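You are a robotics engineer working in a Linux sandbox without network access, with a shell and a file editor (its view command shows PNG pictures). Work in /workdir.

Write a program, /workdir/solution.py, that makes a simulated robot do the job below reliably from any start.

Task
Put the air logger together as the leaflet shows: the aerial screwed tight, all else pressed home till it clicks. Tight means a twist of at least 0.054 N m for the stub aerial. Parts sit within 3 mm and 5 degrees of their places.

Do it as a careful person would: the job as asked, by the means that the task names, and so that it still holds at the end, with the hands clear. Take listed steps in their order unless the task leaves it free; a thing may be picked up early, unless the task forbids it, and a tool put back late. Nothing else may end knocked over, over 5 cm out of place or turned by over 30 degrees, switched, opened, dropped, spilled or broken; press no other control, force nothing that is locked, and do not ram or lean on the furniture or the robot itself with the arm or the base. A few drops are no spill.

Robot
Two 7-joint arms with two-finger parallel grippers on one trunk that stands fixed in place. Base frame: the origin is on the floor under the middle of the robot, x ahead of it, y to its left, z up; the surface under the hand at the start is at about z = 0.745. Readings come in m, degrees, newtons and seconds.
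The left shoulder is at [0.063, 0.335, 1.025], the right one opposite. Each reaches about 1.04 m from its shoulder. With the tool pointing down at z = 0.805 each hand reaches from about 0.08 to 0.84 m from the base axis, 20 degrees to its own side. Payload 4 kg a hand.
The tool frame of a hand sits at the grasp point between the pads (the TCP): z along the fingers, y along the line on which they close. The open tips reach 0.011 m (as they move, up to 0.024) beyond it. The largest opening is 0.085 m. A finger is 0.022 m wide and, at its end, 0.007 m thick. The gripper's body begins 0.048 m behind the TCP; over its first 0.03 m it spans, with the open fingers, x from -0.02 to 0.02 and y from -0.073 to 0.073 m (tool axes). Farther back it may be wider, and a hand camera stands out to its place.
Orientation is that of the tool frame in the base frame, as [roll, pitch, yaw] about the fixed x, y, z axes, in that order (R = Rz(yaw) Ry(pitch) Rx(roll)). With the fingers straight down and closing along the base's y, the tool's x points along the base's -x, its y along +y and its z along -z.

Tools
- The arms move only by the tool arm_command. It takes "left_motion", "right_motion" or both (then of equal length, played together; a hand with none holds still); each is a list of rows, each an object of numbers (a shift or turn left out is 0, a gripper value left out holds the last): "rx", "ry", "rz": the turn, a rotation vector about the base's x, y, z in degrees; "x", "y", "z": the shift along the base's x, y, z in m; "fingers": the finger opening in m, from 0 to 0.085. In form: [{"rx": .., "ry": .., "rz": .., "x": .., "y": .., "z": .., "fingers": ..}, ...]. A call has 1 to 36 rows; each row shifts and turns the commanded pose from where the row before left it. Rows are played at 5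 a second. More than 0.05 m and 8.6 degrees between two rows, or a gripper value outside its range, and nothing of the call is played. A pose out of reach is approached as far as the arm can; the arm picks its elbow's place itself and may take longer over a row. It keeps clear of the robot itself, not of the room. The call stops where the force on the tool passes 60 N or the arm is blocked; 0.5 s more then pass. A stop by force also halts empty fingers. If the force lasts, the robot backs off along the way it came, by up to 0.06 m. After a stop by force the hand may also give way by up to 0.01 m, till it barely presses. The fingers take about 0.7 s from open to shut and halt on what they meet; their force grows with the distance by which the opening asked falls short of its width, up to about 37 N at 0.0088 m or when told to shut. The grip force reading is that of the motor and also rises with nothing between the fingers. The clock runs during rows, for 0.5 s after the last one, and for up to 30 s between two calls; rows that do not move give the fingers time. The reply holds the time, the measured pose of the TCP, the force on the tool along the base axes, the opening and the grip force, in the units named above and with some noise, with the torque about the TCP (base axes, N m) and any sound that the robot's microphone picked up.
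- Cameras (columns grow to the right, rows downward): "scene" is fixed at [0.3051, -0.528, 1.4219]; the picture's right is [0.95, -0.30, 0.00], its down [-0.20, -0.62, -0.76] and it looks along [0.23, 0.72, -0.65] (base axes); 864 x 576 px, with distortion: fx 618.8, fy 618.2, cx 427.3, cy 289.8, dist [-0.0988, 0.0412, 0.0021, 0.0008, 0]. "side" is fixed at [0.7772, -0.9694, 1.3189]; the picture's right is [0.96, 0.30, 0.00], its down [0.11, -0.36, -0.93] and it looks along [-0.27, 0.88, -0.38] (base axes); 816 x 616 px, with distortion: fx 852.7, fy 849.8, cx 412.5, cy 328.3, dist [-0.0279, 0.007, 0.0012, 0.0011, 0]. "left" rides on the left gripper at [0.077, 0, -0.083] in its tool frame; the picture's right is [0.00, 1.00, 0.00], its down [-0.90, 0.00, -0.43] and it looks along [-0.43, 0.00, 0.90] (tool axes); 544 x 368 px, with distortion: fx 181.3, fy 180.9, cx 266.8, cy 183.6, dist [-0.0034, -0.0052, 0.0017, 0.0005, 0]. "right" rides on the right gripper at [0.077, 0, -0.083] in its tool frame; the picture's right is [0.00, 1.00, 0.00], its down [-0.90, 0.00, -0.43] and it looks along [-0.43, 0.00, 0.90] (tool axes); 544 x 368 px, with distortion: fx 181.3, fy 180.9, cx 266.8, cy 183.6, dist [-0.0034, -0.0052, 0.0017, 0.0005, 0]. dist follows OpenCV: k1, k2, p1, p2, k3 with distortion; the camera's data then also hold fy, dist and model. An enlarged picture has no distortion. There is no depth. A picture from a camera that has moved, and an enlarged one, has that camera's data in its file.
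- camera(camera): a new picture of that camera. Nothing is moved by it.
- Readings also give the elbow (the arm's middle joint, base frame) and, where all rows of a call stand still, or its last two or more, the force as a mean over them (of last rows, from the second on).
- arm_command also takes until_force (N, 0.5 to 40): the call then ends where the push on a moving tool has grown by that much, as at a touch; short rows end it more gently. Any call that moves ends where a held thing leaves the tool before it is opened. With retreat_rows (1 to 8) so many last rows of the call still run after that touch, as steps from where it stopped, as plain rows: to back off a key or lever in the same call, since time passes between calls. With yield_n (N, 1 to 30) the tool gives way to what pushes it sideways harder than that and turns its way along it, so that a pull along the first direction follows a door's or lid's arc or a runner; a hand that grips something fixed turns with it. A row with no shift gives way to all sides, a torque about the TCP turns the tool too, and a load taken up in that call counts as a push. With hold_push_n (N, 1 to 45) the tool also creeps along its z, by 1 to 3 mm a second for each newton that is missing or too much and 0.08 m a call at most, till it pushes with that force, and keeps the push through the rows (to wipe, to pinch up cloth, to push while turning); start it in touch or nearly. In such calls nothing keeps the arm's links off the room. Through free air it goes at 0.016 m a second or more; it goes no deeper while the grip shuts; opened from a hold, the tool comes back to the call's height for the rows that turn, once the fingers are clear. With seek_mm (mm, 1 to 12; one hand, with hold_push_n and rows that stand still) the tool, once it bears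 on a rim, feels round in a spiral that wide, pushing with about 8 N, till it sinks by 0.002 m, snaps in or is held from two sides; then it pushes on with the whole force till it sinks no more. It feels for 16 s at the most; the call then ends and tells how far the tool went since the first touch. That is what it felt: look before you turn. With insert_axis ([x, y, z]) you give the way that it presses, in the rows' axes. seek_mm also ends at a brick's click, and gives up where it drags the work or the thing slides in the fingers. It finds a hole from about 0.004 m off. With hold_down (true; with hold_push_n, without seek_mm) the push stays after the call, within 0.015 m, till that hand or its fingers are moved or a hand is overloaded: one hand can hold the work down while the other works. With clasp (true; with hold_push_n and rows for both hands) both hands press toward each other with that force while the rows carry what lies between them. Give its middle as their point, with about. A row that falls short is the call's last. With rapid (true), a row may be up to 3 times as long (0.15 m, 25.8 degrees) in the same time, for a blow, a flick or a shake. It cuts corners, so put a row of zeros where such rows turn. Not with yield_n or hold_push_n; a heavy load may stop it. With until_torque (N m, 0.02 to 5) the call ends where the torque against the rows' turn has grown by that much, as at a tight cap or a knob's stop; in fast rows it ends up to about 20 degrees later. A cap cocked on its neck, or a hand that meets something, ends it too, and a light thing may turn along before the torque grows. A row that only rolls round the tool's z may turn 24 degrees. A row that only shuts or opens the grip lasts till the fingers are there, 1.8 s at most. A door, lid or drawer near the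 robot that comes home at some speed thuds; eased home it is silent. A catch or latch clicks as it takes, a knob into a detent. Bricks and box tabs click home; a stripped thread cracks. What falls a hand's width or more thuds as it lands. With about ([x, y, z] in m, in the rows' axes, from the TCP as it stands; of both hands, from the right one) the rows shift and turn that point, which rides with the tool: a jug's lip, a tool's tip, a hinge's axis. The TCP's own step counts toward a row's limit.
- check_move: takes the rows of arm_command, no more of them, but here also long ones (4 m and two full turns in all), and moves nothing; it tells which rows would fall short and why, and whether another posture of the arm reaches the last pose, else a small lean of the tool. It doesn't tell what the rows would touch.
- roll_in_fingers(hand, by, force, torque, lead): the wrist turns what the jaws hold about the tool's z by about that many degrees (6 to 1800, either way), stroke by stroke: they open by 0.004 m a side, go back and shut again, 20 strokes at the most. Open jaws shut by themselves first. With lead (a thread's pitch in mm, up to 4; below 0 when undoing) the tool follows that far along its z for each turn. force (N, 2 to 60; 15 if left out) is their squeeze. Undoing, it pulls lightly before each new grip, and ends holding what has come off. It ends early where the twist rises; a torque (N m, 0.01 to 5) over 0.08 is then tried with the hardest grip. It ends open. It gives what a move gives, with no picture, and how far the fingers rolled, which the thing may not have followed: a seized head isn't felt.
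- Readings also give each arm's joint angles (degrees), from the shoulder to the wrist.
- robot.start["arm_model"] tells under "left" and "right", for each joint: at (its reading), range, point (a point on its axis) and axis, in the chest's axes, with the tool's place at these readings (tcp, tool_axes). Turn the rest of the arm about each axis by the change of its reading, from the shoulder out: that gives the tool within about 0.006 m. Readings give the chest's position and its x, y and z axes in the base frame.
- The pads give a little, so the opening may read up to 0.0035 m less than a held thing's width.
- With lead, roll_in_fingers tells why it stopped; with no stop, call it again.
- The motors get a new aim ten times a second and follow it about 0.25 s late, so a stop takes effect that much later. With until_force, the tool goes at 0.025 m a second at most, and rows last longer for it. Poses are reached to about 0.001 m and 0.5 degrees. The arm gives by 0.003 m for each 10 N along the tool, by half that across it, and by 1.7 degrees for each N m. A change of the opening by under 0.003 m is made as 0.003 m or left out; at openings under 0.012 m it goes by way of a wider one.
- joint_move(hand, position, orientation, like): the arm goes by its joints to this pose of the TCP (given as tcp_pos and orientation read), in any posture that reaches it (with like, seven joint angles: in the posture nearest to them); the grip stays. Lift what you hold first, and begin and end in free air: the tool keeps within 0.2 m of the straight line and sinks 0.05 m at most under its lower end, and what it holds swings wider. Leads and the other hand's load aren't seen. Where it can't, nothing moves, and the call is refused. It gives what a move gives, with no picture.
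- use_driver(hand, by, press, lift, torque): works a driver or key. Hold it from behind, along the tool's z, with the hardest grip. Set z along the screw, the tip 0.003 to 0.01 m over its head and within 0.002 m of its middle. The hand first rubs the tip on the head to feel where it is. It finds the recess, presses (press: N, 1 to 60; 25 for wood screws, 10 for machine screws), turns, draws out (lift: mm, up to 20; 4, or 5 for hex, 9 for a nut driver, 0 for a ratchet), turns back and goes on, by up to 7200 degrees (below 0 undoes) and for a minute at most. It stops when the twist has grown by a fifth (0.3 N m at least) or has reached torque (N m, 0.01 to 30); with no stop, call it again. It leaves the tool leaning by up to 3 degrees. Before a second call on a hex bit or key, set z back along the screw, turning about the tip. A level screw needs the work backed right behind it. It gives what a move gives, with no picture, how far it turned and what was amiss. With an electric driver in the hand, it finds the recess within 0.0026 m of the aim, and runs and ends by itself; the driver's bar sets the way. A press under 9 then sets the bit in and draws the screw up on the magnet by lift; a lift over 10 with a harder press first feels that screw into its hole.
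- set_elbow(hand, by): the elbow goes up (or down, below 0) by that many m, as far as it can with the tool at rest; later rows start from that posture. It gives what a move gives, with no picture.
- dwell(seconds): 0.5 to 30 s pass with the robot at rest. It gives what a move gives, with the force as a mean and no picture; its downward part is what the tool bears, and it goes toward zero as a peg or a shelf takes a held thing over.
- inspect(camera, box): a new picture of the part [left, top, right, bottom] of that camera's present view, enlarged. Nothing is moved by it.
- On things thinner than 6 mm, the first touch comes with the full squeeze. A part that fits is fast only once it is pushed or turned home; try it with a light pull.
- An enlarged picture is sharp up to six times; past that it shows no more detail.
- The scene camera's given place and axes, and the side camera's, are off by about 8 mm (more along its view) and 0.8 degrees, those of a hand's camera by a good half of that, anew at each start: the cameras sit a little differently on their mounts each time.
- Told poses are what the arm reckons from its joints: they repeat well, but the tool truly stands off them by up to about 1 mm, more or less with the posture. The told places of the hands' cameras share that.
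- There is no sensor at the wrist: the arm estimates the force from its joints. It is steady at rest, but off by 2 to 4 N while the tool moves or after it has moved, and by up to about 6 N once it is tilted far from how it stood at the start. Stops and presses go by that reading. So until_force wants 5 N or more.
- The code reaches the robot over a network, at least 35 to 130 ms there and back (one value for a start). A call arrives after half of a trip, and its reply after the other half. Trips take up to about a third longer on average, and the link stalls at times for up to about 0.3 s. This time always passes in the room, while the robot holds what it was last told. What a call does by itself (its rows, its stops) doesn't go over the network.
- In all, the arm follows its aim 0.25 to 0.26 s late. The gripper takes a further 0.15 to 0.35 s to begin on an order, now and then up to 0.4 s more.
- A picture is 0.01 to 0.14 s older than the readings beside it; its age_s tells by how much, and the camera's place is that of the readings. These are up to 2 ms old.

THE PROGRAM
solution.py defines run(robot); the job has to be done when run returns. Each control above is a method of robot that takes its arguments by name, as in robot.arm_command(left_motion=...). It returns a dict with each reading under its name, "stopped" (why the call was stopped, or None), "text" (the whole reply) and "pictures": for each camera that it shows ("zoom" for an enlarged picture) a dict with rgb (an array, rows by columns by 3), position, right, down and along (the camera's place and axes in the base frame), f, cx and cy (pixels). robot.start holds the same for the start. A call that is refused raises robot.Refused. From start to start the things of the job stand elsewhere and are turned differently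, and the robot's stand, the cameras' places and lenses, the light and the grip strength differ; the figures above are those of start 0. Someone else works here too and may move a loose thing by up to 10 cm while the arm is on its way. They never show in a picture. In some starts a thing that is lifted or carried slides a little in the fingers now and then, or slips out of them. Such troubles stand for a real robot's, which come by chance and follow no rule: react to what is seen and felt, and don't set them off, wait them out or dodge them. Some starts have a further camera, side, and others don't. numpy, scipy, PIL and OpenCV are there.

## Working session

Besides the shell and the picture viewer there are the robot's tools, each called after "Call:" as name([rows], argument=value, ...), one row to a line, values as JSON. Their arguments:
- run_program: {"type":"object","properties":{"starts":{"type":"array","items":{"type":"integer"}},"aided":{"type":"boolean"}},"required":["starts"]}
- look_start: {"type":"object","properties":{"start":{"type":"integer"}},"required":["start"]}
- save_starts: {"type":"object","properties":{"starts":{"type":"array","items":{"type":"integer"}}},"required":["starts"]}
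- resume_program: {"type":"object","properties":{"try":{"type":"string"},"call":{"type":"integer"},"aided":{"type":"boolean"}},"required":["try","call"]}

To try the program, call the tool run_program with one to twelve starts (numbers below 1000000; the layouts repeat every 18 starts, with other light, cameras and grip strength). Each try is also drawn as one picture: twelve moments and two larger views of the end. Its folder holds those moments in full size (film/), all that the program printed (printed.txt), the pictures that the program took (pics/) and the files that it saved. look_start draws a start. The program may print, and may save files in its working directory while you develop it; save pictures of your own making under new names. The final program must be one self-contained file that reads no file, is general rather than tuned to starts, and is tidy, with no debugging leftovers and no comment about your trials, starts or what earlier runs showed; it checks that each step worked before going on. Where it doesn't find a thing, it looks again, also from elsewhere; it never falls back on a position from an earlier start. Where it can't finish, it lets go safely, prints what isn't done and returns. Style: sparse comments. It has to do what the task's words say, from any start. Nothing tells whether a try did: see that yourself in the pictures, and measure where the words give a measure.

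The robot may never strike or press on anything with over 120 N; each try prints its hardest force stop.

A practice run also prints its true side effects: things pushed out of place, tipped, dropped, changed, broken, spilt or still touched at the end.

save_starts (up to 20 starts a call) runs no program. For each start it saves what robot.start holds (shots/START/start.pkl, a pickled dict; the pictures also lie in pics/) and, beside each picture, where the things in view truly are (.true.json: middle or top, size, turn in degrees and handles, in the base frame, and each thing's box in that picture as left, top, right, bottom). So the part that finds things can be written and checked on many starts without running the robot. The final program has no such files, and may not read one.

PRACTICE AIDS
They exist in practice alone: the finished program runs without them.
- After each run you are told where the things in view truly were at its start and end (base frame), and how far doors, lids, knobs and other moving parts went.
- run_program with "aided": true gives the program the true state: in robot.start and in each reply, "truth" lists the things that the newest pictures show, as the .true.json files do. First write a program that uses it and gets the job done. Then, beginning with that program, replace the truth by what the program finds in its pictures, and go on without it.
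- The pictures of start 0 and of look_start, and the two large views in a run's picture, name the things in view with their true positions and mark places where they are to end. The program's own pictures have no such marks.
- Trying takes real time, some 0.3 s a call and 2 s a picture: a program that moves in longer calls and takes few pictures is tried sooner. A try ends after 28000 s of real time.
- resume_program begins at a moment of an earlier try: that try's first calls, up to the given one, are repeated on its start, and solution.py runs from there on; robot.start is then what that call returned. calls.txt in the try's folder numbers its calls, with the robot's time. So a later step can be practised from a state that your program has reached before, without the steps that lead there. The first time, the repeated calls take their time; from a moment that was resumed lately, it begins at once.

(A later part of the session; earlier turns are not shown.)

View /workdir/pics/m.png

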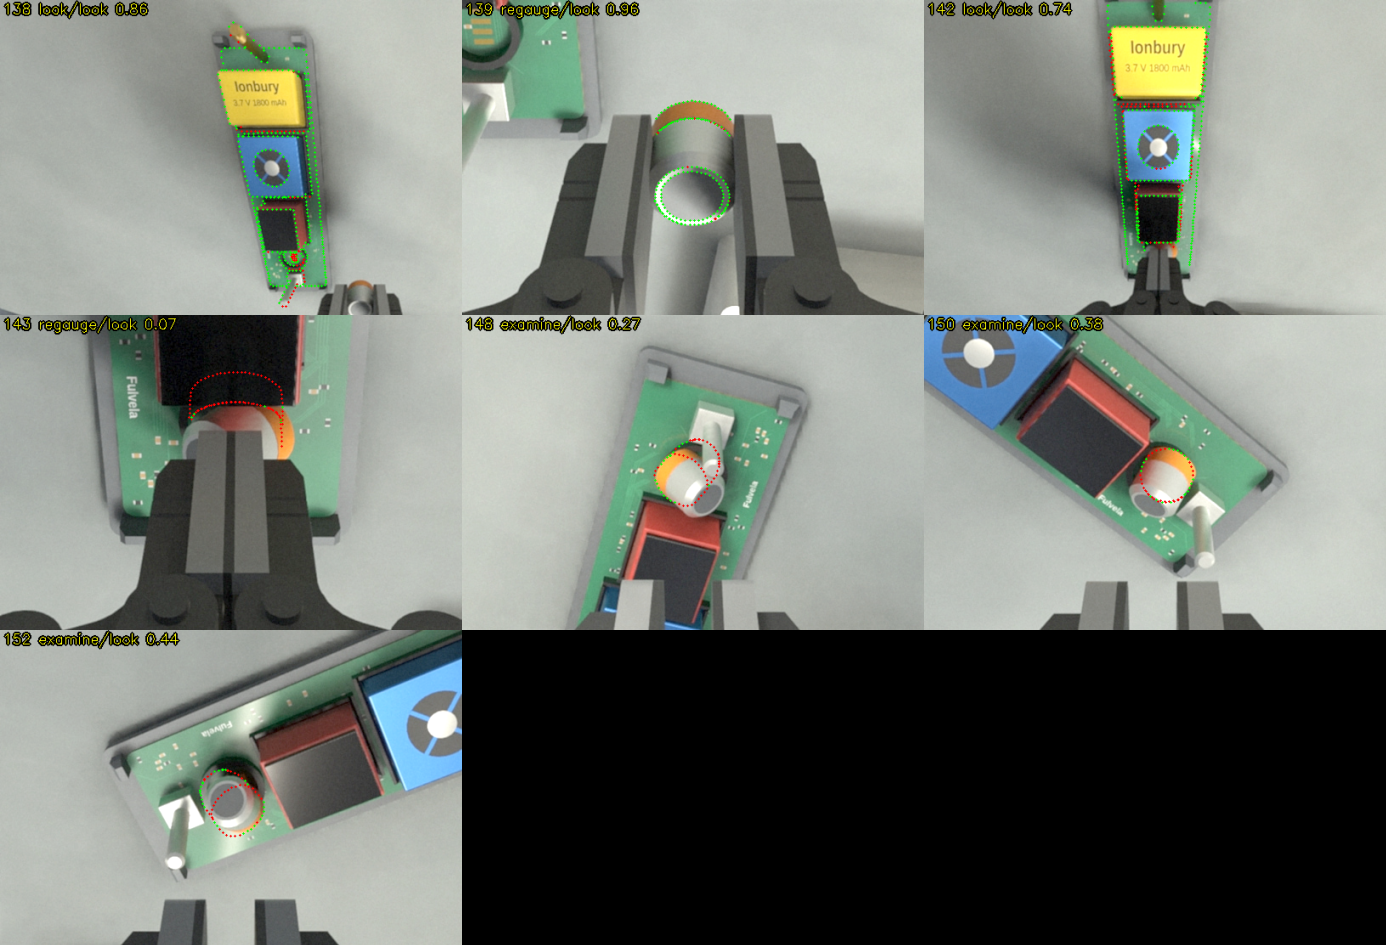

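```bash
cd /workdir; grep -n -E 'DONE aerial|PRINT|roll ' runs/031_start1010/trace.txt | cut -c1-220; echo; for d in runs/031_*; do grep -h 'DONE aerial' $d/trace.txt | cut -c1-150; done; echo; tail -22 runs/031_start1010/trace.txt | cut -c1-200
```

```text
425:roll None 144.0
429:roll the twist at the wrist rose to the torque asked for 111.0
433:roll the twist at the wrist rose to the torque asked for 1.0
443:DONE aerial [] 0.88 height [-0.03 -0.4   1.54] 
444:PRINT aerial: it is tight but not down
448:DONE aerial [] 0.84 height [-0.03 -0.31  1.17] 
451:PRINT The logger is assembled.
452:PRINT real 743 cpu 39 pictures 111

DONE aerial [] 0.86 height [-0.02 -0.16  0.49] 
DONE aerial [] 0.86 height [0.21 0.08 0.59] 
DONE aerial [] 0.86 height [-0.02 -0.19 -0.53] 
DONE aerial [] 0.85 height [ 0.05 -0.    0.26] 
DONE aerial [] 0.86 height [ 0.11 -0.05  1.38] 
DONE aerial [] 0.89 height [0.05 0.02 0.26] 
DONE aerial [] 0.88 height [-0.04 -0.33 -0.62] 
DONE aerial [] 0.85 height [-0.17 -0.08  0.15] 
DONE aerial [] 0.8 height [-0.06 -0.35  0.51] 
DONE aerial [] 0.88 height [-0.03 -0.4   1.54] 
DONE aerial [] 0.84 height [-0.03 -0.31  1.17] 
DONE aerial [] 0.87 height [-0.03  0.02  0.7 ] 

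  [364] 588s screw/wind_back l [605.5 170.  817.5] [179.8, 0.0, 83.1] o=18.9 F=[-1.7, 0.0, -1.6] Tq=[0.0, -0.26, 0.04]    
  [365] 599s fasten/screw l [605.7 170.3 817.6] [179.9, 0.0, 82.1] o=18.9 F=[-2.4, -0.5, -0.7] Tq=[0.0, -0.4, 0.0] {'by': 144, 'force': 30, 'torque': 0.07, 'lead': 1.0}  STOP the twist at the wrist ro
roll the twist at the wrist rose to the torque asked for 1.0
  [366] 600s screw/wind_back l [605.7 170.3 817.6] [179.9, 0.0, 83.1] o=18.9 F=[-2.0, -0.9, -0.8] Tq=[0.06, -0.33, 0.0]    
  [367] 601s screw/wind_back l [605.5 170.3 818.8] [179.9, 0.0, 83.1] o=18.9 F=[-2.1, -0.8, -1.1] Tq=[0.08, -0.35, -0.04]    
  [368] 603s stroke/fingers l [605.5 170.3 818.8] [179.9, 0.0, 83.1] o=12.1 F=[-1.9, -1.0, -1.1] Tq=[0.1, -0.34, -0.05]    
  [369] 603s screw/stroke l [605.6 170.3 818.8] [179.9, 0.0, 83.1] o=12.1 F=[-5.0, -0.4, 9.0] Tq=[0.11, -0.24, -0.05]    
  [370] 604s screw/stroke l [605.5 170.2 818.5] [179.8, 0.2, 74.4] o=12.1 F=[-5.9, 1.0, 9.7] Tq=[-0.03, -0.11, 0.18]    
  [371] 605s screw/stroke l [605.5 170.2 818.6] [179.8, 0.2, 74.3] o=12.1 F=[-2.7, 0.7, -0.6] Tq=[-0.09, -0.25, 0.16]    
  [372] 607s stroke/fingers l [605.5 170.2 818.6] [-179.7, 0.0, 74.3] o=21.3 F=[-2.1, 0.5, -1.8] Tq=[-0.04, -0.23, 0.06]    
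  [373] 608s fasten/screw l [605.8 171.  894. ] [-180.0, 0.0, 74.3] o=21.3 F=[-1.5, 0.1, -2.1] Tq=[0.04, -0.15, -0.09]    
recheck base 0.93 [620.81 247.22 745.01   0.    -0.    78.87] [ 0.25 -5.18 -4.17] 
DONE aerial [] 0.88 height [-0.03 -0.4   1.54] 
PRINT aerial: it is tight but not down
  [376] 611s back_off/fingers l [605.7 171.  893.7] [-179.9, 0.0, 74.3] o=29.2 F=[-1.5, 0.3, -2.2]    
  [377] 611s back_off/rise l [605.7 170.4 923.2] [-180.0, 0.0, 74.3] o=29.2 F=[-0.6, -0.7, -3.6]    
recheck base 0.93 [620.66 247.4  745.01   0.    -0.    78.84] [ 0.15  0.18 -0.03] 
DONE aerial [] 0.84 height [-0.03 -0.31  1.17] 
  [380] 613s back_off/fingers l [605.8 170.2 922.7] [-179.9, 0.0, 74.3] o=37.2 F=[-0.5, -0.7, -3.5]    
  [381] 614s withdraw/rise l [606.2 170.3 993.1] [-180.0, -0.1, 74.3] o=37.2 F=[-1.2, 0.2, -1.7]    
PRINT The logger is assembled.
PRINT real 743 cpu 39 pictures 111
```

```bash
cd /workdir; cat src/d_arm.py; cat dev.py; cat exp/chaos.py; cat build.py
```

```text
# ---------------------------------------------------------------- one arm

class Trouble(Exception):
    """A step went wrong and may be tried again."""


class Slipped(Trouble):
    """The part is no longer in the hand or on its seat."""

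    def __init__(self, part, why):
        super().__init__(why)
        self.part = part


class Blocked(Trouble):
    """A move could not be begun."""


class Short(Trouble):
    """The arm came to the end of its reach or of a joint."""


def camera_pose(picture):
    axes = np.array([picture["right"], picture["down"], picture["along"]]).T
    return placed(picture["position"], Rotation.from_matrix(axes))


class Arm:
    LINK_RADIUS = 50.0
    LEAST_BEND = 25.0
    SWINGS = (20, 35, 5, 50, -10, 65)

    def __init__(self, robot, hand):
        self.robot, self.hand, self.side = robot, hand, 1 if hand == "left" else -1
        start, model = robot.start, robot.start["arm_model"][hand]
        chest = placed(start["chest position"], Rotation.from_matrix(np.array(start["chest axes"]).T))
        self.zero, self.range = np.array(model["at"]), np.array(model["range"])
        self.points = apply(chest, 1000 * np.array(model["point"]))
        self.axes = np.array(model["axis"]) @ chest[:3, :3].T
        self.home = chest @ placed(model["tcp"], Rotation.from_matrix(np.array(model["tool_axes"]).T))
        self.shoulder, self.wrist = self.points[1], apply(inverse(self.home), self.points[5])
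        self.stretch = norm(self.chain([0, 0, 0, self.LEAST_BEND, 0, 0, 0])[1][5] - self.shoulder)
        self.read(start)
        self.aim = self.tool
        self.lens = start["pictures"][hand]
        self.mount = inverse(self.tool) @ camera_pose(self.lens)
        self.calibrated = False
        self.held, self.hold, self.heard, self.reply = None, None, "", start

    def read(self, reply):
        angles = Rotation.from_euler("xyz", reply[self.hand + "_orientation"], degrees=True)
        self.tool = placed(reply[self.hand + "_tcp_pos"], angles)
        self.joints = np.array(reply[self.hand + "_joint angles"])
        self.opening = 1000 * reply[self.hand + "_opening"]

    def call(self, control, **arguments):
        """Returns why the call stopped early, if it did."""
        try:
            reply = getattr(self.robot, control)(**arguments)
        except self.robot.Refused as refusal:
            raise Blocked(f"the robot refused a move ({refusal})") from None
        self.read(reply)
        self.heard += " " + str(reply.get("heard") or "")
        self.reply = reply
        if any("out of reach" in key for key in reply) and norm(twist(inverse(self.tool) @ self.aim)) > 8:
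            self.aim = self.tool
            raise Short("the arm fell short")
        if reply["stopped"]:
            self.aim = self.tool
            if "left the tool" in reply["stopped"] and self.held:
                part, self.held = self.held, None
                raise Slipped(part, "it slipped out of the fingers")
        return reply["stopped"]

    def play(self, rows, **options):
        for first in range(0, len(rows), 36):
            stopped = self.call("arm_command", **{self.hand + "_motion": rows[first:first + 36]},
                                **options)
            if stopped:
                return stopped
        return None

    def move(self, goal, step=25.0, opening=None, rest=1, **options):
        """Goes straight to a pose; returns why it stopped early, if it did."""
        shift = goal[:3, 3] - self.aim[:3, 3]
        spin = twist(goal @ inverse(self.aim))[3:]
        count = max(1, math.ceil(norm(shift) / step), math.ceil(norm(spin) / 7))
        row = dict(zip(("x", "y", "z", "rx", "ry", "rz"), (np.r_[shift / 1000, spin] / count).tolist()))
        if opening is not None:
            row["fingers"] = min(opening, 85) / 1000
        start, self.aim = self.aim, goal
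        stopped = self.play([row] * count + [{}] * rest, **options)
        if stopped and "row's line" in stopped:
            along = shift / norm(shift)
            self.aim = pose(*along * (along @ (self.tool - start)[:3, 3])) @ start
        return stopped

    def go(self, goal, **options):
        if self.move(goal, **options):
            raise Trouble("the hand met something")

    def fingers(self, opening):
        self.play([{"fingers": min(opening, 85) / 1000}])

    def settle(self, goal):
        """Goes to a pose and trims away what the joints leave of the sideways error."""
        self.go(goal, step=12)
        for _ in range(3):
            error = (goal - self.tool)[:2, 3]
            if norm(error) < 0.35:
                break
            self.go(pose(*0.8 * np.clip(error, -1, 1)) @ self.aim)

    def lower(self, depth, force, step=3.0):
        """Goes straight down; True if the push grew by that force on the way."""
        return bool(self.move(pose(z=-depth) @ self.aim, step, until_force=force))

    def burden(self):
        return [(self.held.shape, self.tool @ self.hold)] if self.held else []

    def at(self, T):
        return norm(twist(inverse(self.tool) @ self.drawn_in(T))) < 5

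    # ---- postures

    def chain(self, joints):
        """The tool's pose and each joint's point and axis."""
        T, points, axes = np.eye(4), [], []
        for point, axis, angle in zip(self.points, self.axes, np.asarray(joints) - self.zero):
            points.append(apply(T, point))
            axes.append(T[:3, :3] @ axis)
            link = pose(0, 0, 0, *axis * angle)
            link[:3, 3] = point - link[:3, :3] @ point
            T = T @ link
        return T @ self.home, np.array(points), np.array(axes)

    def solve(self, goal, swing):
        """Joint angles for a pose, with the elbow swung out of its upright plane."""
        outward = heading(apply(goal, self.wrist) - self.shoulder)
        roll = wrap(outward - heading(goal[:, 0]))
        joints = np.array([-self.side * outward, 35, swing, 90, 0, 55, self.side * roll])
        for _ in range(40):
            T, points, axes = self.chain(joints)
            error = np.r_[goal[:3, 3] - T[:3, 3], 5 * twist(goal @ inverse(T))[3:]]
            if norm(error) < 0.2:
                return wrap(joints)
            slopes = np.c_[np.radians(np.cross(axes, T[:3, 3] - points)), 5 * axes].T
            slopes[:, 2] = 0
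            step = np.linalg.solve(slopes.T @ slopes + 0.01 * np.eye(7), slopes.T @ error)
            joints = joints + step * min(1.0, 15 / abs(step).max())
        return None

    def postures(self, goal, now, play):
        """Postures for a pose that keep the shoulder's winding and leave the joints some play."""
        for swing in self.SWINGS:
            joints = self.solve(goal, swing)
            if joints is None:
                continue
            if abs(joints[4]) > 90:
                joints = wrap(joints * [1, 1, 1, 1, 1, -1, 1] + [0, 0, 0, 0, 180, 0, 180])
            mirrored = wrap(joints * [1, -1, 1, 1, 1, 1, 1] + [180, 0, 180, 0, 0, 0, 0])
            for option in (joints, mirrored):
                spare = np.minimum(option - self.range[:, 0], self.range[:, 1] - option)
                change = option - now
                if spare[:6].min() > 6 and spare[6] > play and abs(change[0] + change[2]) < 150 \
                        and max(abs(change[0]), abs(change[2])) < 150:
                    yield option

    def short_by(self, T):
        return norm(apply(T, self.wrist) - self.shoulder) - self.stretch

    def drawn_in(self, T):
        """The nearest pose at that height that is in reach."""
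        outward = np.r_[T[:2, 3] - self.shoulder[:2], 0]
        while self.short_by(T) > 0:
            T = pose(*-3 * outward / norm(outward)) @ T
        return T

    def bulk(self, T):
        """Corner points of the hand and its load."""
        points = hand_shape(round(self.opening)).points
        if self.held:
            points = np.vstack([points, apply(self.hold, self.held.shape.points)])
        return apply(T, points)

    def sweep(self, start, end, count=15):
        """The chain at even steps of a move by joints."""
        return [self.chain(start + share * (end - start)) for share in np.linspace(0, 1, count)]

    def overstep(self, start, end, room):
        """How far a move by joints leaves the free room; infinite if it meets the wall."""
        worst, lowest, outmost = [], [], []
        for T, points, _ in self.sweep(start, end):
            bulk = self.bulk(T)
            links = np.vstack([points[2:] + [0, side * self.LINK_RADIUS, 0] for side in (1, -1)])
            worst.append(max(room.overstep(bulk), room.sideways(links)))
            lowest.append(bulk[:, 2].min())
            outmost.append(max(bulk[:, 1].max(), links[:, 1].max()))
        if max(outmost) > max(room.wall, outmost[0] + 1):
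            return math.inf
        sinks = min(room.top, lowest[0] - 15, lowest[-1] - 15) - min(lowest)
        return max(max(worst) - worst[0], worst[-1], sinks)

    def route(self, goal, room, play=12):
        """Poses and postures that lead to a goal, by the room's middle if the direct way is too wide."""
        if self.at(goal):
            return []
        goal, routes = self.drawn_in(goal), []
        leaving, arriving = (self.drawn_in(room.inward(T)) for T in (self.tool, goal))
        for stops in ([goal], [leaving, goal], [arriving, goal], [leaving, arriving, goal]):
            legs, now, worst = [], self.joints, 0.0
            for T in stops:
                best = None
                for joints in self.postures(T, now, play if T is goal else 3):
                    over = self.overstep(now, joints, room)
                    if best is None or over < best[0] - 2:
                        best = over, joints
                    if over < 1:
                        break
                if best is None or best[0] == math.inf:
                    break
                worst, now = max(worst, best[0]), best[1]
                legs.append((T, now))
            else:
                routes.append((worst + 2 * len(legs), legs))
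                if worst < 1:
                    break
        if not routes:
            raise Blocked("no posture reaches there")
        return min(routes, key=lambda route: route[0])[1]

    def travel(self, goal, room, play=12):
        for T, joints in self.route(goal, room, play):
            angles = Rotation.from_matrix(T[:3, :3]).as_euler("xyz", degrees=True)
            if self.call("joint_move", hand=self.hand, position=(T[:3, 3] / 1000).tolist(),
                         orientation=angles.tolist(), like=joints.tolist()):
                raise Trouble("the arm met something")
            self.aim = T

    # ---- the hand's camera

    def look(self, points=None, others=()):
        """An enlarged picture that holds these points, or the whole view."""
        height, width = self.lens["rgb"].shape[:2]
        size = np.array([width, height])
        camera, middle, share = self.tool @ self.mount, size / 2, 1.0
        if points is not None:
            local = apply(inverse(camera), points)
            pixels = local[:, :2] / np.maximum(local[:, 2:], 10) * self.lens["f"]
            pixels = np.clip(pixels + [self.lens["cx"], self.lens["cy"]], 0, size)
            middle = (pixels.min(axis=0) + pixels.max(axis=0)) / 2
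            share = np.clip((np.ptp(pixels, axis=0) / size).max(), 1 / 5.9, 1.0)
        half = size * share / 2
        middle = np.clip(middle, half, size - half)
        box = np.r_[middle - half, middle + half].round().astype(int).tolist()
        reply = self.robot.inspect(camera=self.hand, box=box)
        picture = reply["pictures"]["zoom"]
        self.heard += " " + str(reply.get("heard") or "")
        hand = hand_shape(round(self.opening), palm=False), self.tool
        return View(picture, camera, [hand, *others])


@dataclass
class Room:
    """The space that is taken to be free: over the things, and little farther out than they are."""
    wall: float = 480.0
    right: float = 465.0
    far: float = 560.0
    top: float = HEADROOM

    def beyond(self, points):
        """How far points lie behind the plane in which the leaflet may lean."""
        return max(0.0, (points[:, 0] - 0.6 * (points[:, 2] - TABLE)).max() - self.far)

    def sideways(self, points):
        return max(points[:, 1].max() - self.wall + 15, -points[:, 1].min() - self.right)

    def overstep(self, points):
        return max(self.sideways(points), 3 * self.beyond(points))

    def inward(self, T):
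        x, y, z = T[:3, 3]
        return pose(min(x, self.far - 20) - x, np.clip(y, 150 - self.right, self.wall - 165) - y,
                    max(z, self.top + 95) - z) @ T

    def confine(self, T, points):
        """The pose of these points, shifted till they are off the wall and the leaflet."""
        return pose(-self.beyond(points), min(0.0, self.wall - 30 - points[:, 1].max())) @ T

# ================================================================ DEV
import pickle as _pk, time as _time, sys as _sys, traceback as _tb
np.set_printoptions(precision=2,suppress=True,linewidth=220)
class Dev:
    log=[]; truth={}; n=0; last={}; out=open('trace.txt','w'); notes=[]
_print=print
def trace(*a): _print(*a,file=Dev.out,flush=True)
def print(*a):
    if not globals().get('QUIET') or a[0] in('real','LEFT'): _print(*a)
    trace('PRINT',*a)
class Proxy:
    def __init__(s,r):
        s._r=r; s.start=r.start; s.Refused=r.Refused; s._note(r.start)
    def _note(s,r):
        for k,v in r.items():
            if k not in('pictures','text'): Dev.last[k]=v
        for x in r.get('truth') or []: Dev.truth[x['name']]=x
    def __getattr__(s,k):
        f=getattr(s._r,k)
        def g(**a):
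            who=[x.name for x in _tb.extract_stack()[:-1] if x.name not in('g','call','play','move','go','run','_run','_run_code','<module>','<genexpr>','<listcomp>','wrapped','__call__')][-3:]
            try: r=f(**a)
            except s.Refused as e:
                print('REFUSED',k,e,a.get('hand'),np.round(a.get('position',0),3),np.round(a.get('orientation',0))); raise
            s._note(r); Dev.n+=1
            if k=='inspect':
                p=dict(r['pictures']['zoom']); p['rgb']=cv2.imencode('.jpg',p['rgb'][...,::-1],[cv2.IMWRITE_JPEG_QUALITY,97,cv2.IMWRITE_JPEG_SAMPLING_FACTOR,cv2.IMWRITE_JPEG_SAMPLING_FACTOR_444])[1]
                Dev.log.append(dict(n=Dev.n,who=who,pic=p,hand=a['camera'],read={k:v for k,v in Dev.last.items() if k.startswith(a['camera'])},truth=dict(Dev.truth),fits=[]))
            else:
                h=a.get('hand') or [x for x in('left','right') if x+'_motion' in a][0] if k!='dwell' else 'left'
                opt={k:v for k,v in a.items() if k not in('hand','position','orientation','like') and not k.endswith('_motion')}
                ex={k:v for k,v in r.items() if v and not k.startswith(("left_","right_","chest","stopped","left joints","right joints")) and k not in('pictures','text','truth','clock')}
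                trace(f"  [{Dev.n}] {r['clock']:.0f}s {'/'.join(who[-2:])} {h[0]} {np.array(r[h+'_tcp_pos'])*1000} {r[h+'_orientation']} o={r[h+'_opening']*1000:.1f} F={r[h+'_force']}"+(f" Tq={r[h+'_torque']}" if 'stroke' in who or 'screw' in who else ''),opt or '',
                      ('q=%s'%np.round(r[h+'_joint angles']).astype(int)+(' LIKE %s'%np.round(a['like']) if abs(np.array(a['like'])-r[h+'_joint angles']).max()>8 else '')) if k=='joint_move' else '',('STOP '+r['stopped'][:110]) if r['stopped'] else '',ex or '')
            return r
        return g
_View=View
class View(_View):
    def __init__(s,*a,**k):
        _View.__init__(s,*a,**k); s.entry=Dev.log[-1] if Dev.log else None
        if s.entry is not None: s.entry['camera']=s.camera
_refine=refine
def refine(shape,views,T,*a,**k):
    f=_refine(shape,views,T,*a,**k)
    for v in views:
        if getattr(v,'entry',None) is None: continue
        P,n,t,_=v.outline(shape,f.T)
        if len(P):
            uv=v.project(P)[0]; o,st=v.edges(uv,n,t,3)
            v.entry['fits'].append(dict(uv=uv.astype(np.float16),hit=((abs(o)<1.2)&(st>1.5*v.floor)).any(1),score=f.score,T=f.T,T0=T,size=tuple(shape.high-shape.low)))
    return f
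TRUE={BASE:'logger base',BATTERY:'battery pack',DUST:'dust sensor',DISPLAY:'display module',GAS:'gas sensor',COVER:'logger cover',CAP:'inlet cap',KNOB:'menu knob',AERIAL:'stub aerial',HOLDER:'aerial holder'}
def dev_true(part,T):
    t=Dev.truth.get(TRUE[part])
    if not t: return ''
    return 'true-est %s tilt %s'%(np.array(t['centre'])*1000-apply(T,part.shape.middle),t['tilt'])
def dev_seat(part):
    t,b=Dev.truth.get(TRUE[part]),Dev.truth.get('logger base')
    if not t: return ''
    B=pose(*np.array(b['centre'][:2])*1000,TABLE,rz=b['yaw'])
    return 'seat err %s tilt %s'%(apply(inverse(B),np.r_[t['centre'][:2],t['foot_top_z'][0]]*1000)-part.seat,t['tilt'])
_run=run
def run(robot):
    t=_time.time(); c=_time.process_time()
    try: _run(Proxy(robot))
    except BaseException: _tb.print_exc(file=_sys.stdout)
    print('real',round(_time.time()-t),'cpu',round(_time.process_time()-c),'pictures',len(Dev.log))
    _pk.dump(Dev.log,open('log.pkl','wb'))
class Chaos: part=None; stage=None; done=set(); rng=None
def _drop(arm,toward=None):
    part=arm.held; Chaos.part=None; arm.held=None
    d=np.zeros(3) if toward is None else toward/max(norm(toward),1e-6)*0.018
    rows=[dict(x=d[0],y=d[1],z=d[2]) for _ in range(4)]; rows[0]['fingers']=(arm.opening+5)/1000
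    try: arm.play(rows+[{}]*3)
    except Slipped: pass
    arm.aim=arm.tool; arm.go(pose(z=60)@arm.aim); arm.fingers(60); arm.look(None)
    t=Dev.truth.get(TRUE[part]); trace('DROPPED',part.name,Chaos.stage,t['centre'],'tilt',t['tilt'],'tool',arm.tool[:3,3])
    raise Slipped(part,'drop %s %s'%(Chaos.stage,t['tilt']))
_travel,_fit,_come=Arm.travel,Job.fit,Job.come_in
def travel(arm,goal,room,play=12):
    if Chaos.part and Chaos.stage=='carry' and arm.held:
        legs=arm.route(goal,room,play)
        if legs:
            end=legs[0][1]; s=Chaos.rng.uniform(0.05,0.85); q=arm.joints+s*(end-arm.joints)
            T,U=arm.chain(q)[0],arm.chain(q+0.1*(end-arm.joints))[0]
            arm.call('joint_move',hand=arm.hand,position=(T[:3,3]/1000).tolist(),orientation=Rotation.from_matrix(T[:3,:3]).as_euler('xyz',degrees=True).tolist(),like=q.tolist()); arm.aim=arm.tool
            _drop(arm,(U-T)[:3,3]*[1,1,0])
    return _travel(arm,goal,room,play)
def come_in(self,part,goal):
    if Chaos.part and Chaos.stage=='base':
        _come(self,part,self.aside(goal,self.offset(part)[1]*Chaos.rng.uniform(-0.3,0.9))); _drop(self.arm)
    return _come(self,part,goal)
def fit(self,part):
    if part not in Chaos.done:
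        Chaos.done.add(part); Chaos.part=part; Chaos.stage=Chaos.rng.choice(['lift','carry','base'],p=[.15,.55,.3])
        if Chaos.stage=='lift':
            self.arm.go(pose(z=Chaos.rng.uniform(0,35))@self.arm.aim); _drop(self.arm)
    return _fit(self,part)
Arm.travel,Job.fit,Job.come_in=travel,fit,come_in
_fetch=Job.fetch
def fetch(self,part):
    if part in (DISPLAY,KNOB) and (part,1) not in Chaos.done:
        Chaos.done.add((part,1)); side=Chaos.rng.choice([-1,1])
        trace('SLID',self.slide_base(apply(self.spots[BASE],[[x,side*32,1] for x in (-30,0,30)])))
    return _fetch(self,part)
Job.fetch=fetch
def run(robot):
    job=Job(robot); Chaos.rng=np.random.default_rng(int(robot.start['pictures']['left']['rgb'].sum()))
    left=job.assemble(); job.withdraw(); print('LEFT',[p.name for p in left])
QUIET=True
import sys,glob
parts=sorted(glob.glob('/workdir/src/[a-z]_*.py'))
src=''.join(open(p).read().rstrip('\n')+'\n\n\n' for p in parts).rstrip('\n')+'\n'
for a in sys.argv[1:]:
    if a.endswith('.py'): src+='\n'+open(a).read()
if 'final' not in sys.argv: src+=open('/workdir/dev.py').read()
open('/workdir/solution.py','w').write(src); compile(src,'solution.py','exec'); print(len(src.splitlines()),'lines')
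```

```bash
cd /workdir; cat src/a_shapes.py; cat src/e_find.py
```

```text
"""Assembles the air logger. Lengths are in mm and angles in degrees."""
import math
from contextlib import suppress
from dataclasses import dataclass
from functools import cached_property, lru_cache
from itertools import product

import cv2
import numpy as np
from scipy.optimize import least_squares
from scipy.spatial import ConvexHull
from scipy.spatial.transform import Rotation

TABLE = 745.0
HEADROOM = TABLE + 95


# ---------------------------------------------------------------- poses

def turn(vector):
    return cv2.Rodrigues(np.radians(np.asarray(vector, float)))[0]


def pose(x=0.0, y=0.0, z=0.0, rx=0.0, ry=0.0, rz=0.0):
    T = np.eye(4)
    T[:3, :3] = turn([rx, ry, rz])
    T[:3, 3] = x, y, z
    return T


def placed(position, rotation):
    """A pose from the robot's own units."""
    T = pose(*1000 * np.array(position))
    T[:3, :3] = rotation.as_matrix()
    return T


def twist(T):
    return np.r_[T[:3, 3], Rotation.from_matrix(T[:3, :3]).as_rotvec(degrees=True)]


def inverse(T):
    return np.linalg.inv(T)


def apply(T, points):
    return np.asarray(points, float) @ T[:3, :3].T + T[:3, 3]


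def heading(vector):
    return math.degrees(math.atan2(vector[1], vector[0]))


def wrap(angle):
    return (angle + 180.0) % 360.0 - 180.0


def tilt(T):
    return math.degrees(math.acos(np.clip(T[2, 2], -1.0, 1.0)))


def resting(T, height=0.0):
    """The level pose on the bench under this one."""
    return pose(*T[:2, 3], TABLE + height, rz=heading(T[:, 0]))


def grounded(shape, T):
    """The pose raised or lowered till the shape just touches the bench."""
    return pose(z=TABLE - apply(T, shape.points)[:, 2].min()) @ T


def spun(T, point, vector):
    """The pose turned about one of its points."""
    pivot = apply(T, point)
    return pose(*pivot, *vector) @ pose(*-pivot) @ T


def norm(vector):
    return float(np.linalg.norm(vector))


# ---------------------------------------------------------------- shapes

# A tint is the mix of red, green and blue that is higher inside an edge than outside.
ANY = (0.0, 0.0, 0.0)
LIGHT = (0.33, 0.34, 0.33)
DARK = (-0.33, -0.34, -0.33)
YELLOW = (0.4, 0.4, -0.8)
BLUE = (-0.7, 0.0, 0.7)
RED = (0.8, -0.4, -0.4)
TEAL = (-0.8, 0.4, 0.4)
GREEN = (-0.6, 0.8, -0.2)
ORANGE = (0.7, 0.0, -0.7)
GOLD = (0.8, -0.3, -0.5)
ON_BOARD = (0.2, -0.9, 0.0)
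IN_RIM = (-0.2, 0.9, 0.0)


def circle(radius, x=0.0, count=48):
    angles = np.linspace(0, 2 * np.pi, count, endpoint=False)
    return np.c_[x + radius * np.cos(angles), radius * np.sin(angles)]


def oblong(length, width, x=0.0, corner=0.0):
    angles = np.radians(np.linspace(0, 90, 5) if corner else [45.0])
    arcs = []
    for quarter, (sx, sy) in enumerate([(1, 1), (-1, 1), (-1, -1), (1, -1)]):
        a = angles + quarter * np.pi / 2
        middle = [x + sx * (length / 2 - corner), sy * (width / 2 - corner)]
        arcs.append(middle + corner * np.c_[np.cos(a), np.sin(a)])
    return np.vstack(arcs)


def level(curve, z):
    return np.c_[curve, np.full(len(curve), z)]


def prism(curve, low, high):
    return np.vstack([level(curve, low), level(curve, high)])


def lathe(profile, x=0.0):
    return np.vstack([level(circle(radius, x), z) for radius, z in profile])


def rounded_box(length, width, height, radius):
    layers = []
    for a in np.radians([0, 22.5, 45, 67.5, 90]):
        inset, rise = radius * (1 - math.cos(a)), radius * (1 - math.sin(a))
        curve = oblong(length - 2 * inset, width - 2 * inset, 0, max(radius - inset, 0.01))
        layers += [level(curve, rise), level(curve, height - rise)]
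    return np.vstack(layers)


def resample(ring, lengths, step):
    """Evenly spaced points and directions on a closed polygon."""
    ends = np.cumsum(lengths)
    at = (np.arange(max(8, int(ends[-1] / step))) + 0.5)
    at *= ends[-1] / len(at)
    side = np.searchsorted(ends, at)
    along = (np.roll(ring, -1, axis=0) - ring)[side]
    points = ring[side] + along * (1 - (ends[side] - at) / lengths[side])[:, None]
    return points, along / np.linalg.norm(along, axis=1)[:, None]


class Solid:
    """A convex body: it shows its silhouette if it has a tint, and hides what is behind it."""

    def __init__(self, points, tint=None):
        hull = ConvexHull(points)
        self.points = np.asarray(points, float)[hull.vertices]
        self.planes = np.unique(hull.equations.round(4), axis=0)
        self.tint = tint

    def moved(self, shift):
        return Solid(self.points + shift, self.tint)

    def distance(self, points):
        return (points @ self.planes[:, :3].T + self.planes[:, 3]).max(axis=1)

    def edge(self, eye, step):
        rays = self.points - eye
        ahead = rays.mean(axis=0) / norm(rays.mean(axis=0))
        right = np.cross(ahead, np.eye(3)[np.argmin(abs(ahead))])
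        right /= norm(right)
        depth = rays @ ahead
        flat = rays @ np.c_[right, np.cross(right, ahead)] * (depth.mean() / depth)[:, None]
        order = cv2.convexHull(flat.astype(np.float32), returnPoints=False)[:, 0]
        lengths = np.linalg.norm(np.roll(flat[order], -1, axis=0) - flat[order], axis=1)
        return resample(self.points[order], lengths + 1e-9, step)

    def hides(self, points, eye, margin):
        depth = points @ self.planes[:, :3].T + self.planes[:, 3] - margin
        slope = (eye - points) @ self.planes[:, :3].T
        crossing = -depth / np.where(abs(slope) < 1e-9, 1e-9, slope)
        enter = np.where(slope < 0, crossing, 0.0).max(axis=1)
        leave = np.where(slope >= 0, crossing, 1.0).min(axis=1)
        return enter < leave


class Shell(Solid):
    """A solid that is open underneath."""

    def hides(self, points, eye, margin):
        hidden = super().hides(points, eye, margin)
        if eye[2] < 0:
            mouth = points + (eye - points) * (points[:, 2:] / (points[:, 2:] - eye[2]))
            hidden &= (self.distance(mouth + [0, 0, 5]) > -2) | (self.distance(points) > -1)
        return hidden


class Line:
    """A level curve; for a wall, its height is `facing` where its outside looks at the eye."""

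    def __init__(self, curve, z, tint, facing=None):
        self.curve, self.z, self.tint = curve, z, tint
        self.facing = z if facing is None else facing

    def moved(self, shift):
        return Line(self.curve + shift[:2], self.z + shift[2], self.tint, self.facing + shift[2])

    def edge(self, eye, step):
        lengths = np.linalg.norm(np.roll(self.curve, -1, axis=0) - self.curve, axis=1)
        points, along = resample(self.curve, lengths, step)
        outward = along[:, ::-1] * [1, -1]
        faces = ((eye[:2] - points) * outward).sum(axis=1) > 0
        sense = 1 if eye[2] > self.z else -1
        return np.c_[points, np.where(faces, self.facing, self.z)], level(sense * along, 0.0)


class Shape:
    def __init__(self, *pieces):
        self.pieces = pieces
        self.solids = [p for p in pieces if isinstance(p, Solid)]
        self.edges = [p for p in pieces if p.tint is not None]
        self.points = np.vstack([s.points for s in self.solids])
        self.low, self.high = self.points.min(axis=0), self.points.max(axis=0)
        self.middle = (self.low + self.high) / 2
        self.radius = float(np.linalg.norm(self.points - self.middle, axis=1).max())

    def moved(self, shift):
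        return [piece.moved(np.array(shift)) for piece in self.pieces]

    def distance(self, points):
        return np.min([s.distance(points) for s in self.solids], axis=0)

    @cached_property
    def skin(self):
        """Points spread over the surface."""
        ticks = [np.linspace(a, b, 2 + int((b - a) / 4)) for a, b in zip(self.low, self.high)]
        grid = np.stack(np.meshgrid(*ticks), axis=-1).reshape(-1, 3)
        return grid[abs(self.distance(grid) + 0.5) < 2.0]

    @cached_property
    def core(self):
        """Points spread just under the surface."""
        return self.skin - np.clip(self.skin - self.middle, -2, 2)

    def hides(self, points, eye, margin):
        return np.any([s.hides(points, eye, margin) for s in self.solids], axis=0)

    def outline(self, eye, step):
        """Points, directions, tints and piece numbers of the edges that the eye sees."""
        found = [piece.edge(eye, step) for piece in self.edges]
        points, along = (np.vstack(column) for column in zip(*found))
        piece = np.repeat(np.arange(len(found)), [len(p) for p, _ in found])
        tints = np.array([edge.tint for edge in self.edges])[piece]
        seen = ~self.hides(points, eye, -0.08)
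        return points[seen], along[seen], tints[seen], piece[seen]
# ---------------------------------------------------------------- finding things on the bench

CELL = 2.0
GRID = level(np.mgrid[120:880:CELL, -340:600:CELL].reshape(2, -1).T, TABLE + 12).reshape(380, -1, 3)


class Chart:
    """A whole picture laid flat on the bench, its colours taken relative to the bench's."""

    def __init__(self, view):
        self.view = view
        pixels, local = view.project(GRID)
        rgb = view.sample(view.rgb, pixels)
        coarse = GRID[::4, ::4]
        hidden = view.blocked(coarse.reshape(-1, 3), 3).reshape(coarse.shape[:2]).astype(np.uint8)
        hidden = cv2.resize(hidden, GRID.shape[1::-1], interpolation=cv2.INTER_NEAREST)
        self.seen = view.within(pixels) & (local[..., 2] > 0) & (hidden == 0)
        bench = cv2.medianBlur(rgb.astype(np.uint8), 75)
        red, green, blue = np.log((rgb + 10) / (bench + 10.0)).transpose(2, 0, 1)
        self.light = (red + green + blue) / 3
        a, b = (red - blue) / 2 ** 0.5, (2 * green - red - blue) / 6 ** 0.5
        self.hue, self.vivid = np.degrees(np.arctan2(b, a)), np.hypot(a, b)

    def coloured(self, hue, spread, full):
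        return np.minimum(self.vivid / full, 1) * np.exp(-(wrap(self.hue - hue) / spread) ** 2)

    def plain(self, full):
        return np.clip(self.light / full - 2 * self.vivid, 0, 1)

    def likeness(self, part):
        if part is GAS:
            blurred = cv2.GaussianBlur(self.light, (0, 0), 4)
            speckled = np.minimum(abs(self.light - blurred) / 0.15, 1)
            return 0.3 * speckled * (self.vivid < 0.3) + self.coloured(-14, 16, 0.2)
        if part in (COVER, HOLDER):
            return self.plain(0.3)
        if part in (KNOB, AERIAL):
            return self.plain(-0.7)
        return self.coloured(*{BASE: (122, 25, 0.25), BATTERY: (22, 14, 0.9), DUST: (180, 14, 0.5),
                               DISPLAY: (-36, 18, 0.3), CAP: (151, 14, 0.45)}[part])


def wall_beside(views):
    """How far to the left the bench's colour gives way to the wall's; None if no step shows."""
    strip = level(np.mgrid[420:600:6, 420:720:2].reshape(2, -1).T, TABLE).reshape(30, -1, 3)
    steps = []
    for view in views:
        pixels = view.project(strip)[0]
        _, green, blue = np.log(view.sample(view.rgb, pixels) + 10).transpose(2, 0, 1)
        hue = blue - green
        steps.append((hue[:, 10:] - hue[:, :-10]) * view.within(pixels[:, 10:]))
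    step = np.median(np.vstack(steps), axis=0)
    step = np.convolve(step, np.ones(5) / 5, "same")
    trace("wall", strip[0, 5 + np.argmax(step), 1], step.max())
    return strip[0, 5 + np.argmax(step), 1] if step.max() > 0.04 else None


def stencil(length, width, yaw):
    """Mean inside a footprint, less the mean of a band round it."""
    half = int((length / 2 + 22) / CELL)
    x, y = (np.mgrid[-half:half + 1, -half:half + 1].T @ turn([0, 0, yaw])[:2, :2]).T * CELL
    outside = np.maximum(abs(x) - length / 2, abs(y) - width / 2)
    inner, band = outside < 0, (outside > 6) & (outside < 18)
    return (inner / inner.sum() - 1.5 * band / band.sum()).astype(np.float32)


def candidates(shape, colours, charts, taken, count):
    """Spots and turns where the colours of these parts show in several charts, the best first."""
    length, width = sorted((shape.high - shape.low)[:2], reverse=True)
    yaws = np.arange(0, 180, 10) if length > 2 * width else [0]
    maps = [(np.max([chart.likeness(part) for part in colours], axis=0) * chart.seen)
            .astype(np.float32) for chart in charts]
    seen = np.array([chart.seen for chart in charts])
    scores = []
    for yaw in yaws:
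        kernel = stencil(length, width, yaw)
        logs = np.log(np.maximum([cv2.filter2D(m, -1, kernel) for m in maps], 0) + 0.02)
        scores.append(np.exp((logs * seen).sum(axis=0) / np.maximum(seen.sum(axis=0), 1)) - 0.02)
    best = np.max(scores, axis=0) * np.minimum(seen.sum(axis=0) / 2, 1) ** 3
    for other, T in taken:
        local = apply(inverse(T), GRID)
        best[((local > other.low - 6) & (local < other.high + 6))[..., :2].all(axis=2)] = 0
    found = []
    for _ in range(count):
        cell = np.unravel_index(np.argmax(best), best.shape)
        if best[cell] < 0.02:
            break
        found.append((GRID[cell][:2], yaws[np.argmax([score[cell] for score in scores])], best[cell]))
        best[np.linalg.norm(GRID - GRID[cell], axis=2) < max(width * 0.7, 20)] = 0
    return found


def match(shape, view, guess, yaws, radius, rough=False):
    """The best fit within a radius of a guess; rough, if the camera's place is not yet known well."""
    sigma, heights = (ROUGH, range(-20, 21, 5)) if rough else (RESTING, [0])
    trials = [spun(guess, shape.middle, (0, 0, yaw)) for yaw in yaws]
    found = search(shape, [view], trials, radius, 1.5, heights)
    return max((refine(shape, [view], fit.T, sigma) for fit in found), key=lambda fit: fit.score)


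def turns(shape, period, within=180):
    """Trial turns, finer for larger things."""
    step = min(10.0, 200 / shape.radius)
    half = min(period / 2, within)
    return np.arange(-half, half + 0.1, step) if period else [0.0]


class Relief:
    """How high the known things stand over the bench."""

    def __init__(self, things):
        self.heights = np.zeros(GRID.shape[:2], np.float32)
        for shape, T in things:
            for solid in shape.solids:
                points, layer = apply(T, solid.points), np.zeros_like(self.heights)
                footprint = cv2.convexHull(self.cells(points)[:, ::-1].copy())
                cv2.fillConvexPoly(layer, footprint, points[:, 2].max() - TABLE)
                self.heights = np.maximum(self.heights, layer)

    def cells(self, points):
        cells = ((points - GRID[0, 0])[..., :2] / CELL).round().astype(np.int32)
        return np.clip(cells, 0, np.array(self.heights.shape, np.int32) - 1)

    def bear(self, points, shifts):
        """The shifts, raised so that the points come to lie on the relief."""
        rows, columns = self.cells(points[:, None] + shifts).transpose(2, 0, 1)
        lifts = (self.heights[rows, columns] - points[:, 2:] + points[:, 2].min()).max(axis=0)
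        return shifts + level(np.zeros((len(shifts), 2)), lifts)


def stances(part):
    """The ways in which a part can lie, each with the turn after which it looks the same."""
    ways = [(pose(), part.period)]
    if part is AERIAL:
        return ways + [(pose(ry=pitch), 360) for pitch in (55, 70, 93, 115, 130)]
    if part is not COVER:
        ways.append((pose(ry=90), 360))
    if part.period == 180:
        ways.append((pose(rx=90), 360))
    return ways + [(pose(ry=180), part.period)]


def match_fallen(part, views, xy, things):
    """The best fit for a part that may lie any way up, also on or against other things."""
    shape, fits = part.shape, []
    step = 2.0 if shape.radius < 20 else 3.0
    near = any(other.distance(apply(inverse(T), [[*xy, TABLE + 3]])) < FALL + shape.radius
               for other, T in things)
    relief = Relief(things) if near and part is not COVER else None
    heights = range(0, 48, 7) if near and part is COVER else (0, 5) if near else (0,)
    wobbles = np.array(list(product((-1, 0, 1), (-1, 0, 1), (-0.4, 0, 0.4)))) * min(18, 480 / shape.radius)
    for stance, period in stances(part):
        trials = [grounded(shape, pose(*xy, rz=yaw) @ stance @ pose(*-shape.middle))
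                  for yaw in turns(shape, period)[::2]]
        for found in search(shape, views, trials, FALL, step, heights, 3, relief):
            fits.append(refine(shape, views, found.T, LOOSE, reaches=(4, 3, 1.5, 0.7, 0.4)))
            for share in (1.0, 0.5):
                leaning = [spun(found.T, shape.middle, share * wobble) for wobble in wobbles]
                found, = search(shape, views, leaning, 1.5 * step, step, (-4, 0, 4), 1)
            fits.append(refine(shape, views, found.T, LOOSE, reaches=(2, 1.5, 1.0, 0.7, 0.4)))
    fits = [fit for fit in fits if apply(fit.T, shape.points)[:, 2].min() > TABLE - 3]
    trace("fallen", *[(round(f.score, 2), round(tilt(f.T))) for f in sorted(fits, key=lambda fit: -fit.score)[:8]])
    fits = [Fit(fit.T, agreement(shape, views, fit.T))
            for fit in sorted(fits, key=lambda fit: -fit.score)[:8]]
    return max(fits, key=lambda fit: fit.score - tilt(fit.T) / 4000, default=Fit(pose(), 0.0))


def agreement(shape, views, T):
    """A pose's score in views that may each be a little off."""
    counts = np.array([len(view.outline(shape, T)[0]) for view in views])
    scores = [refine(shape, [view], T, NEARLY, reaches=(0.8, 0.4)).score for view in views]
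    return float(counts @ scores / max(counts.sum(), 1))


def upended(part, views, T):
    """Whether the dark mark of a part shows on the other end than this pose has it."""
    half, votes = round(0.66 * part.shape.high[0]), 0.0
    grid = np.mgrid[-half:half:0.5, -half:half:0.5].T
    for end, z, way in (("foot", 0, -1), ("top", part.shape.high[2], 1)):
        patch = apply(T, level(grid.reshape(-1, 2), z))
        for view in views:
            ray, pixels = view.camera[:3, 3] - patch.mean(axis=0), view.project(patch)[0]
            facing = way * ray @ T[:3, 2] / norm(ray)
            if facing > 0.2 and view.within(pixels).all() and not view.blocked(patch[::7]).any():
                face = view.sample(view.rgb, pixels.reshape(grid.shape)).max(axis=2) + 5
                filled = cv2.morphologyEx(face, cv2.MORPH_CLOSE, np.ones((17, 17), np.uint8))
                marked = np.percentile(1 - face / filled, 93) > 0.2
                trace("mark", end, round(facing, 2), np.percentile(1 - face / filled, 93))
                votes += facing if marked == (end == part.mark) else -facing
    return votes < 0
```

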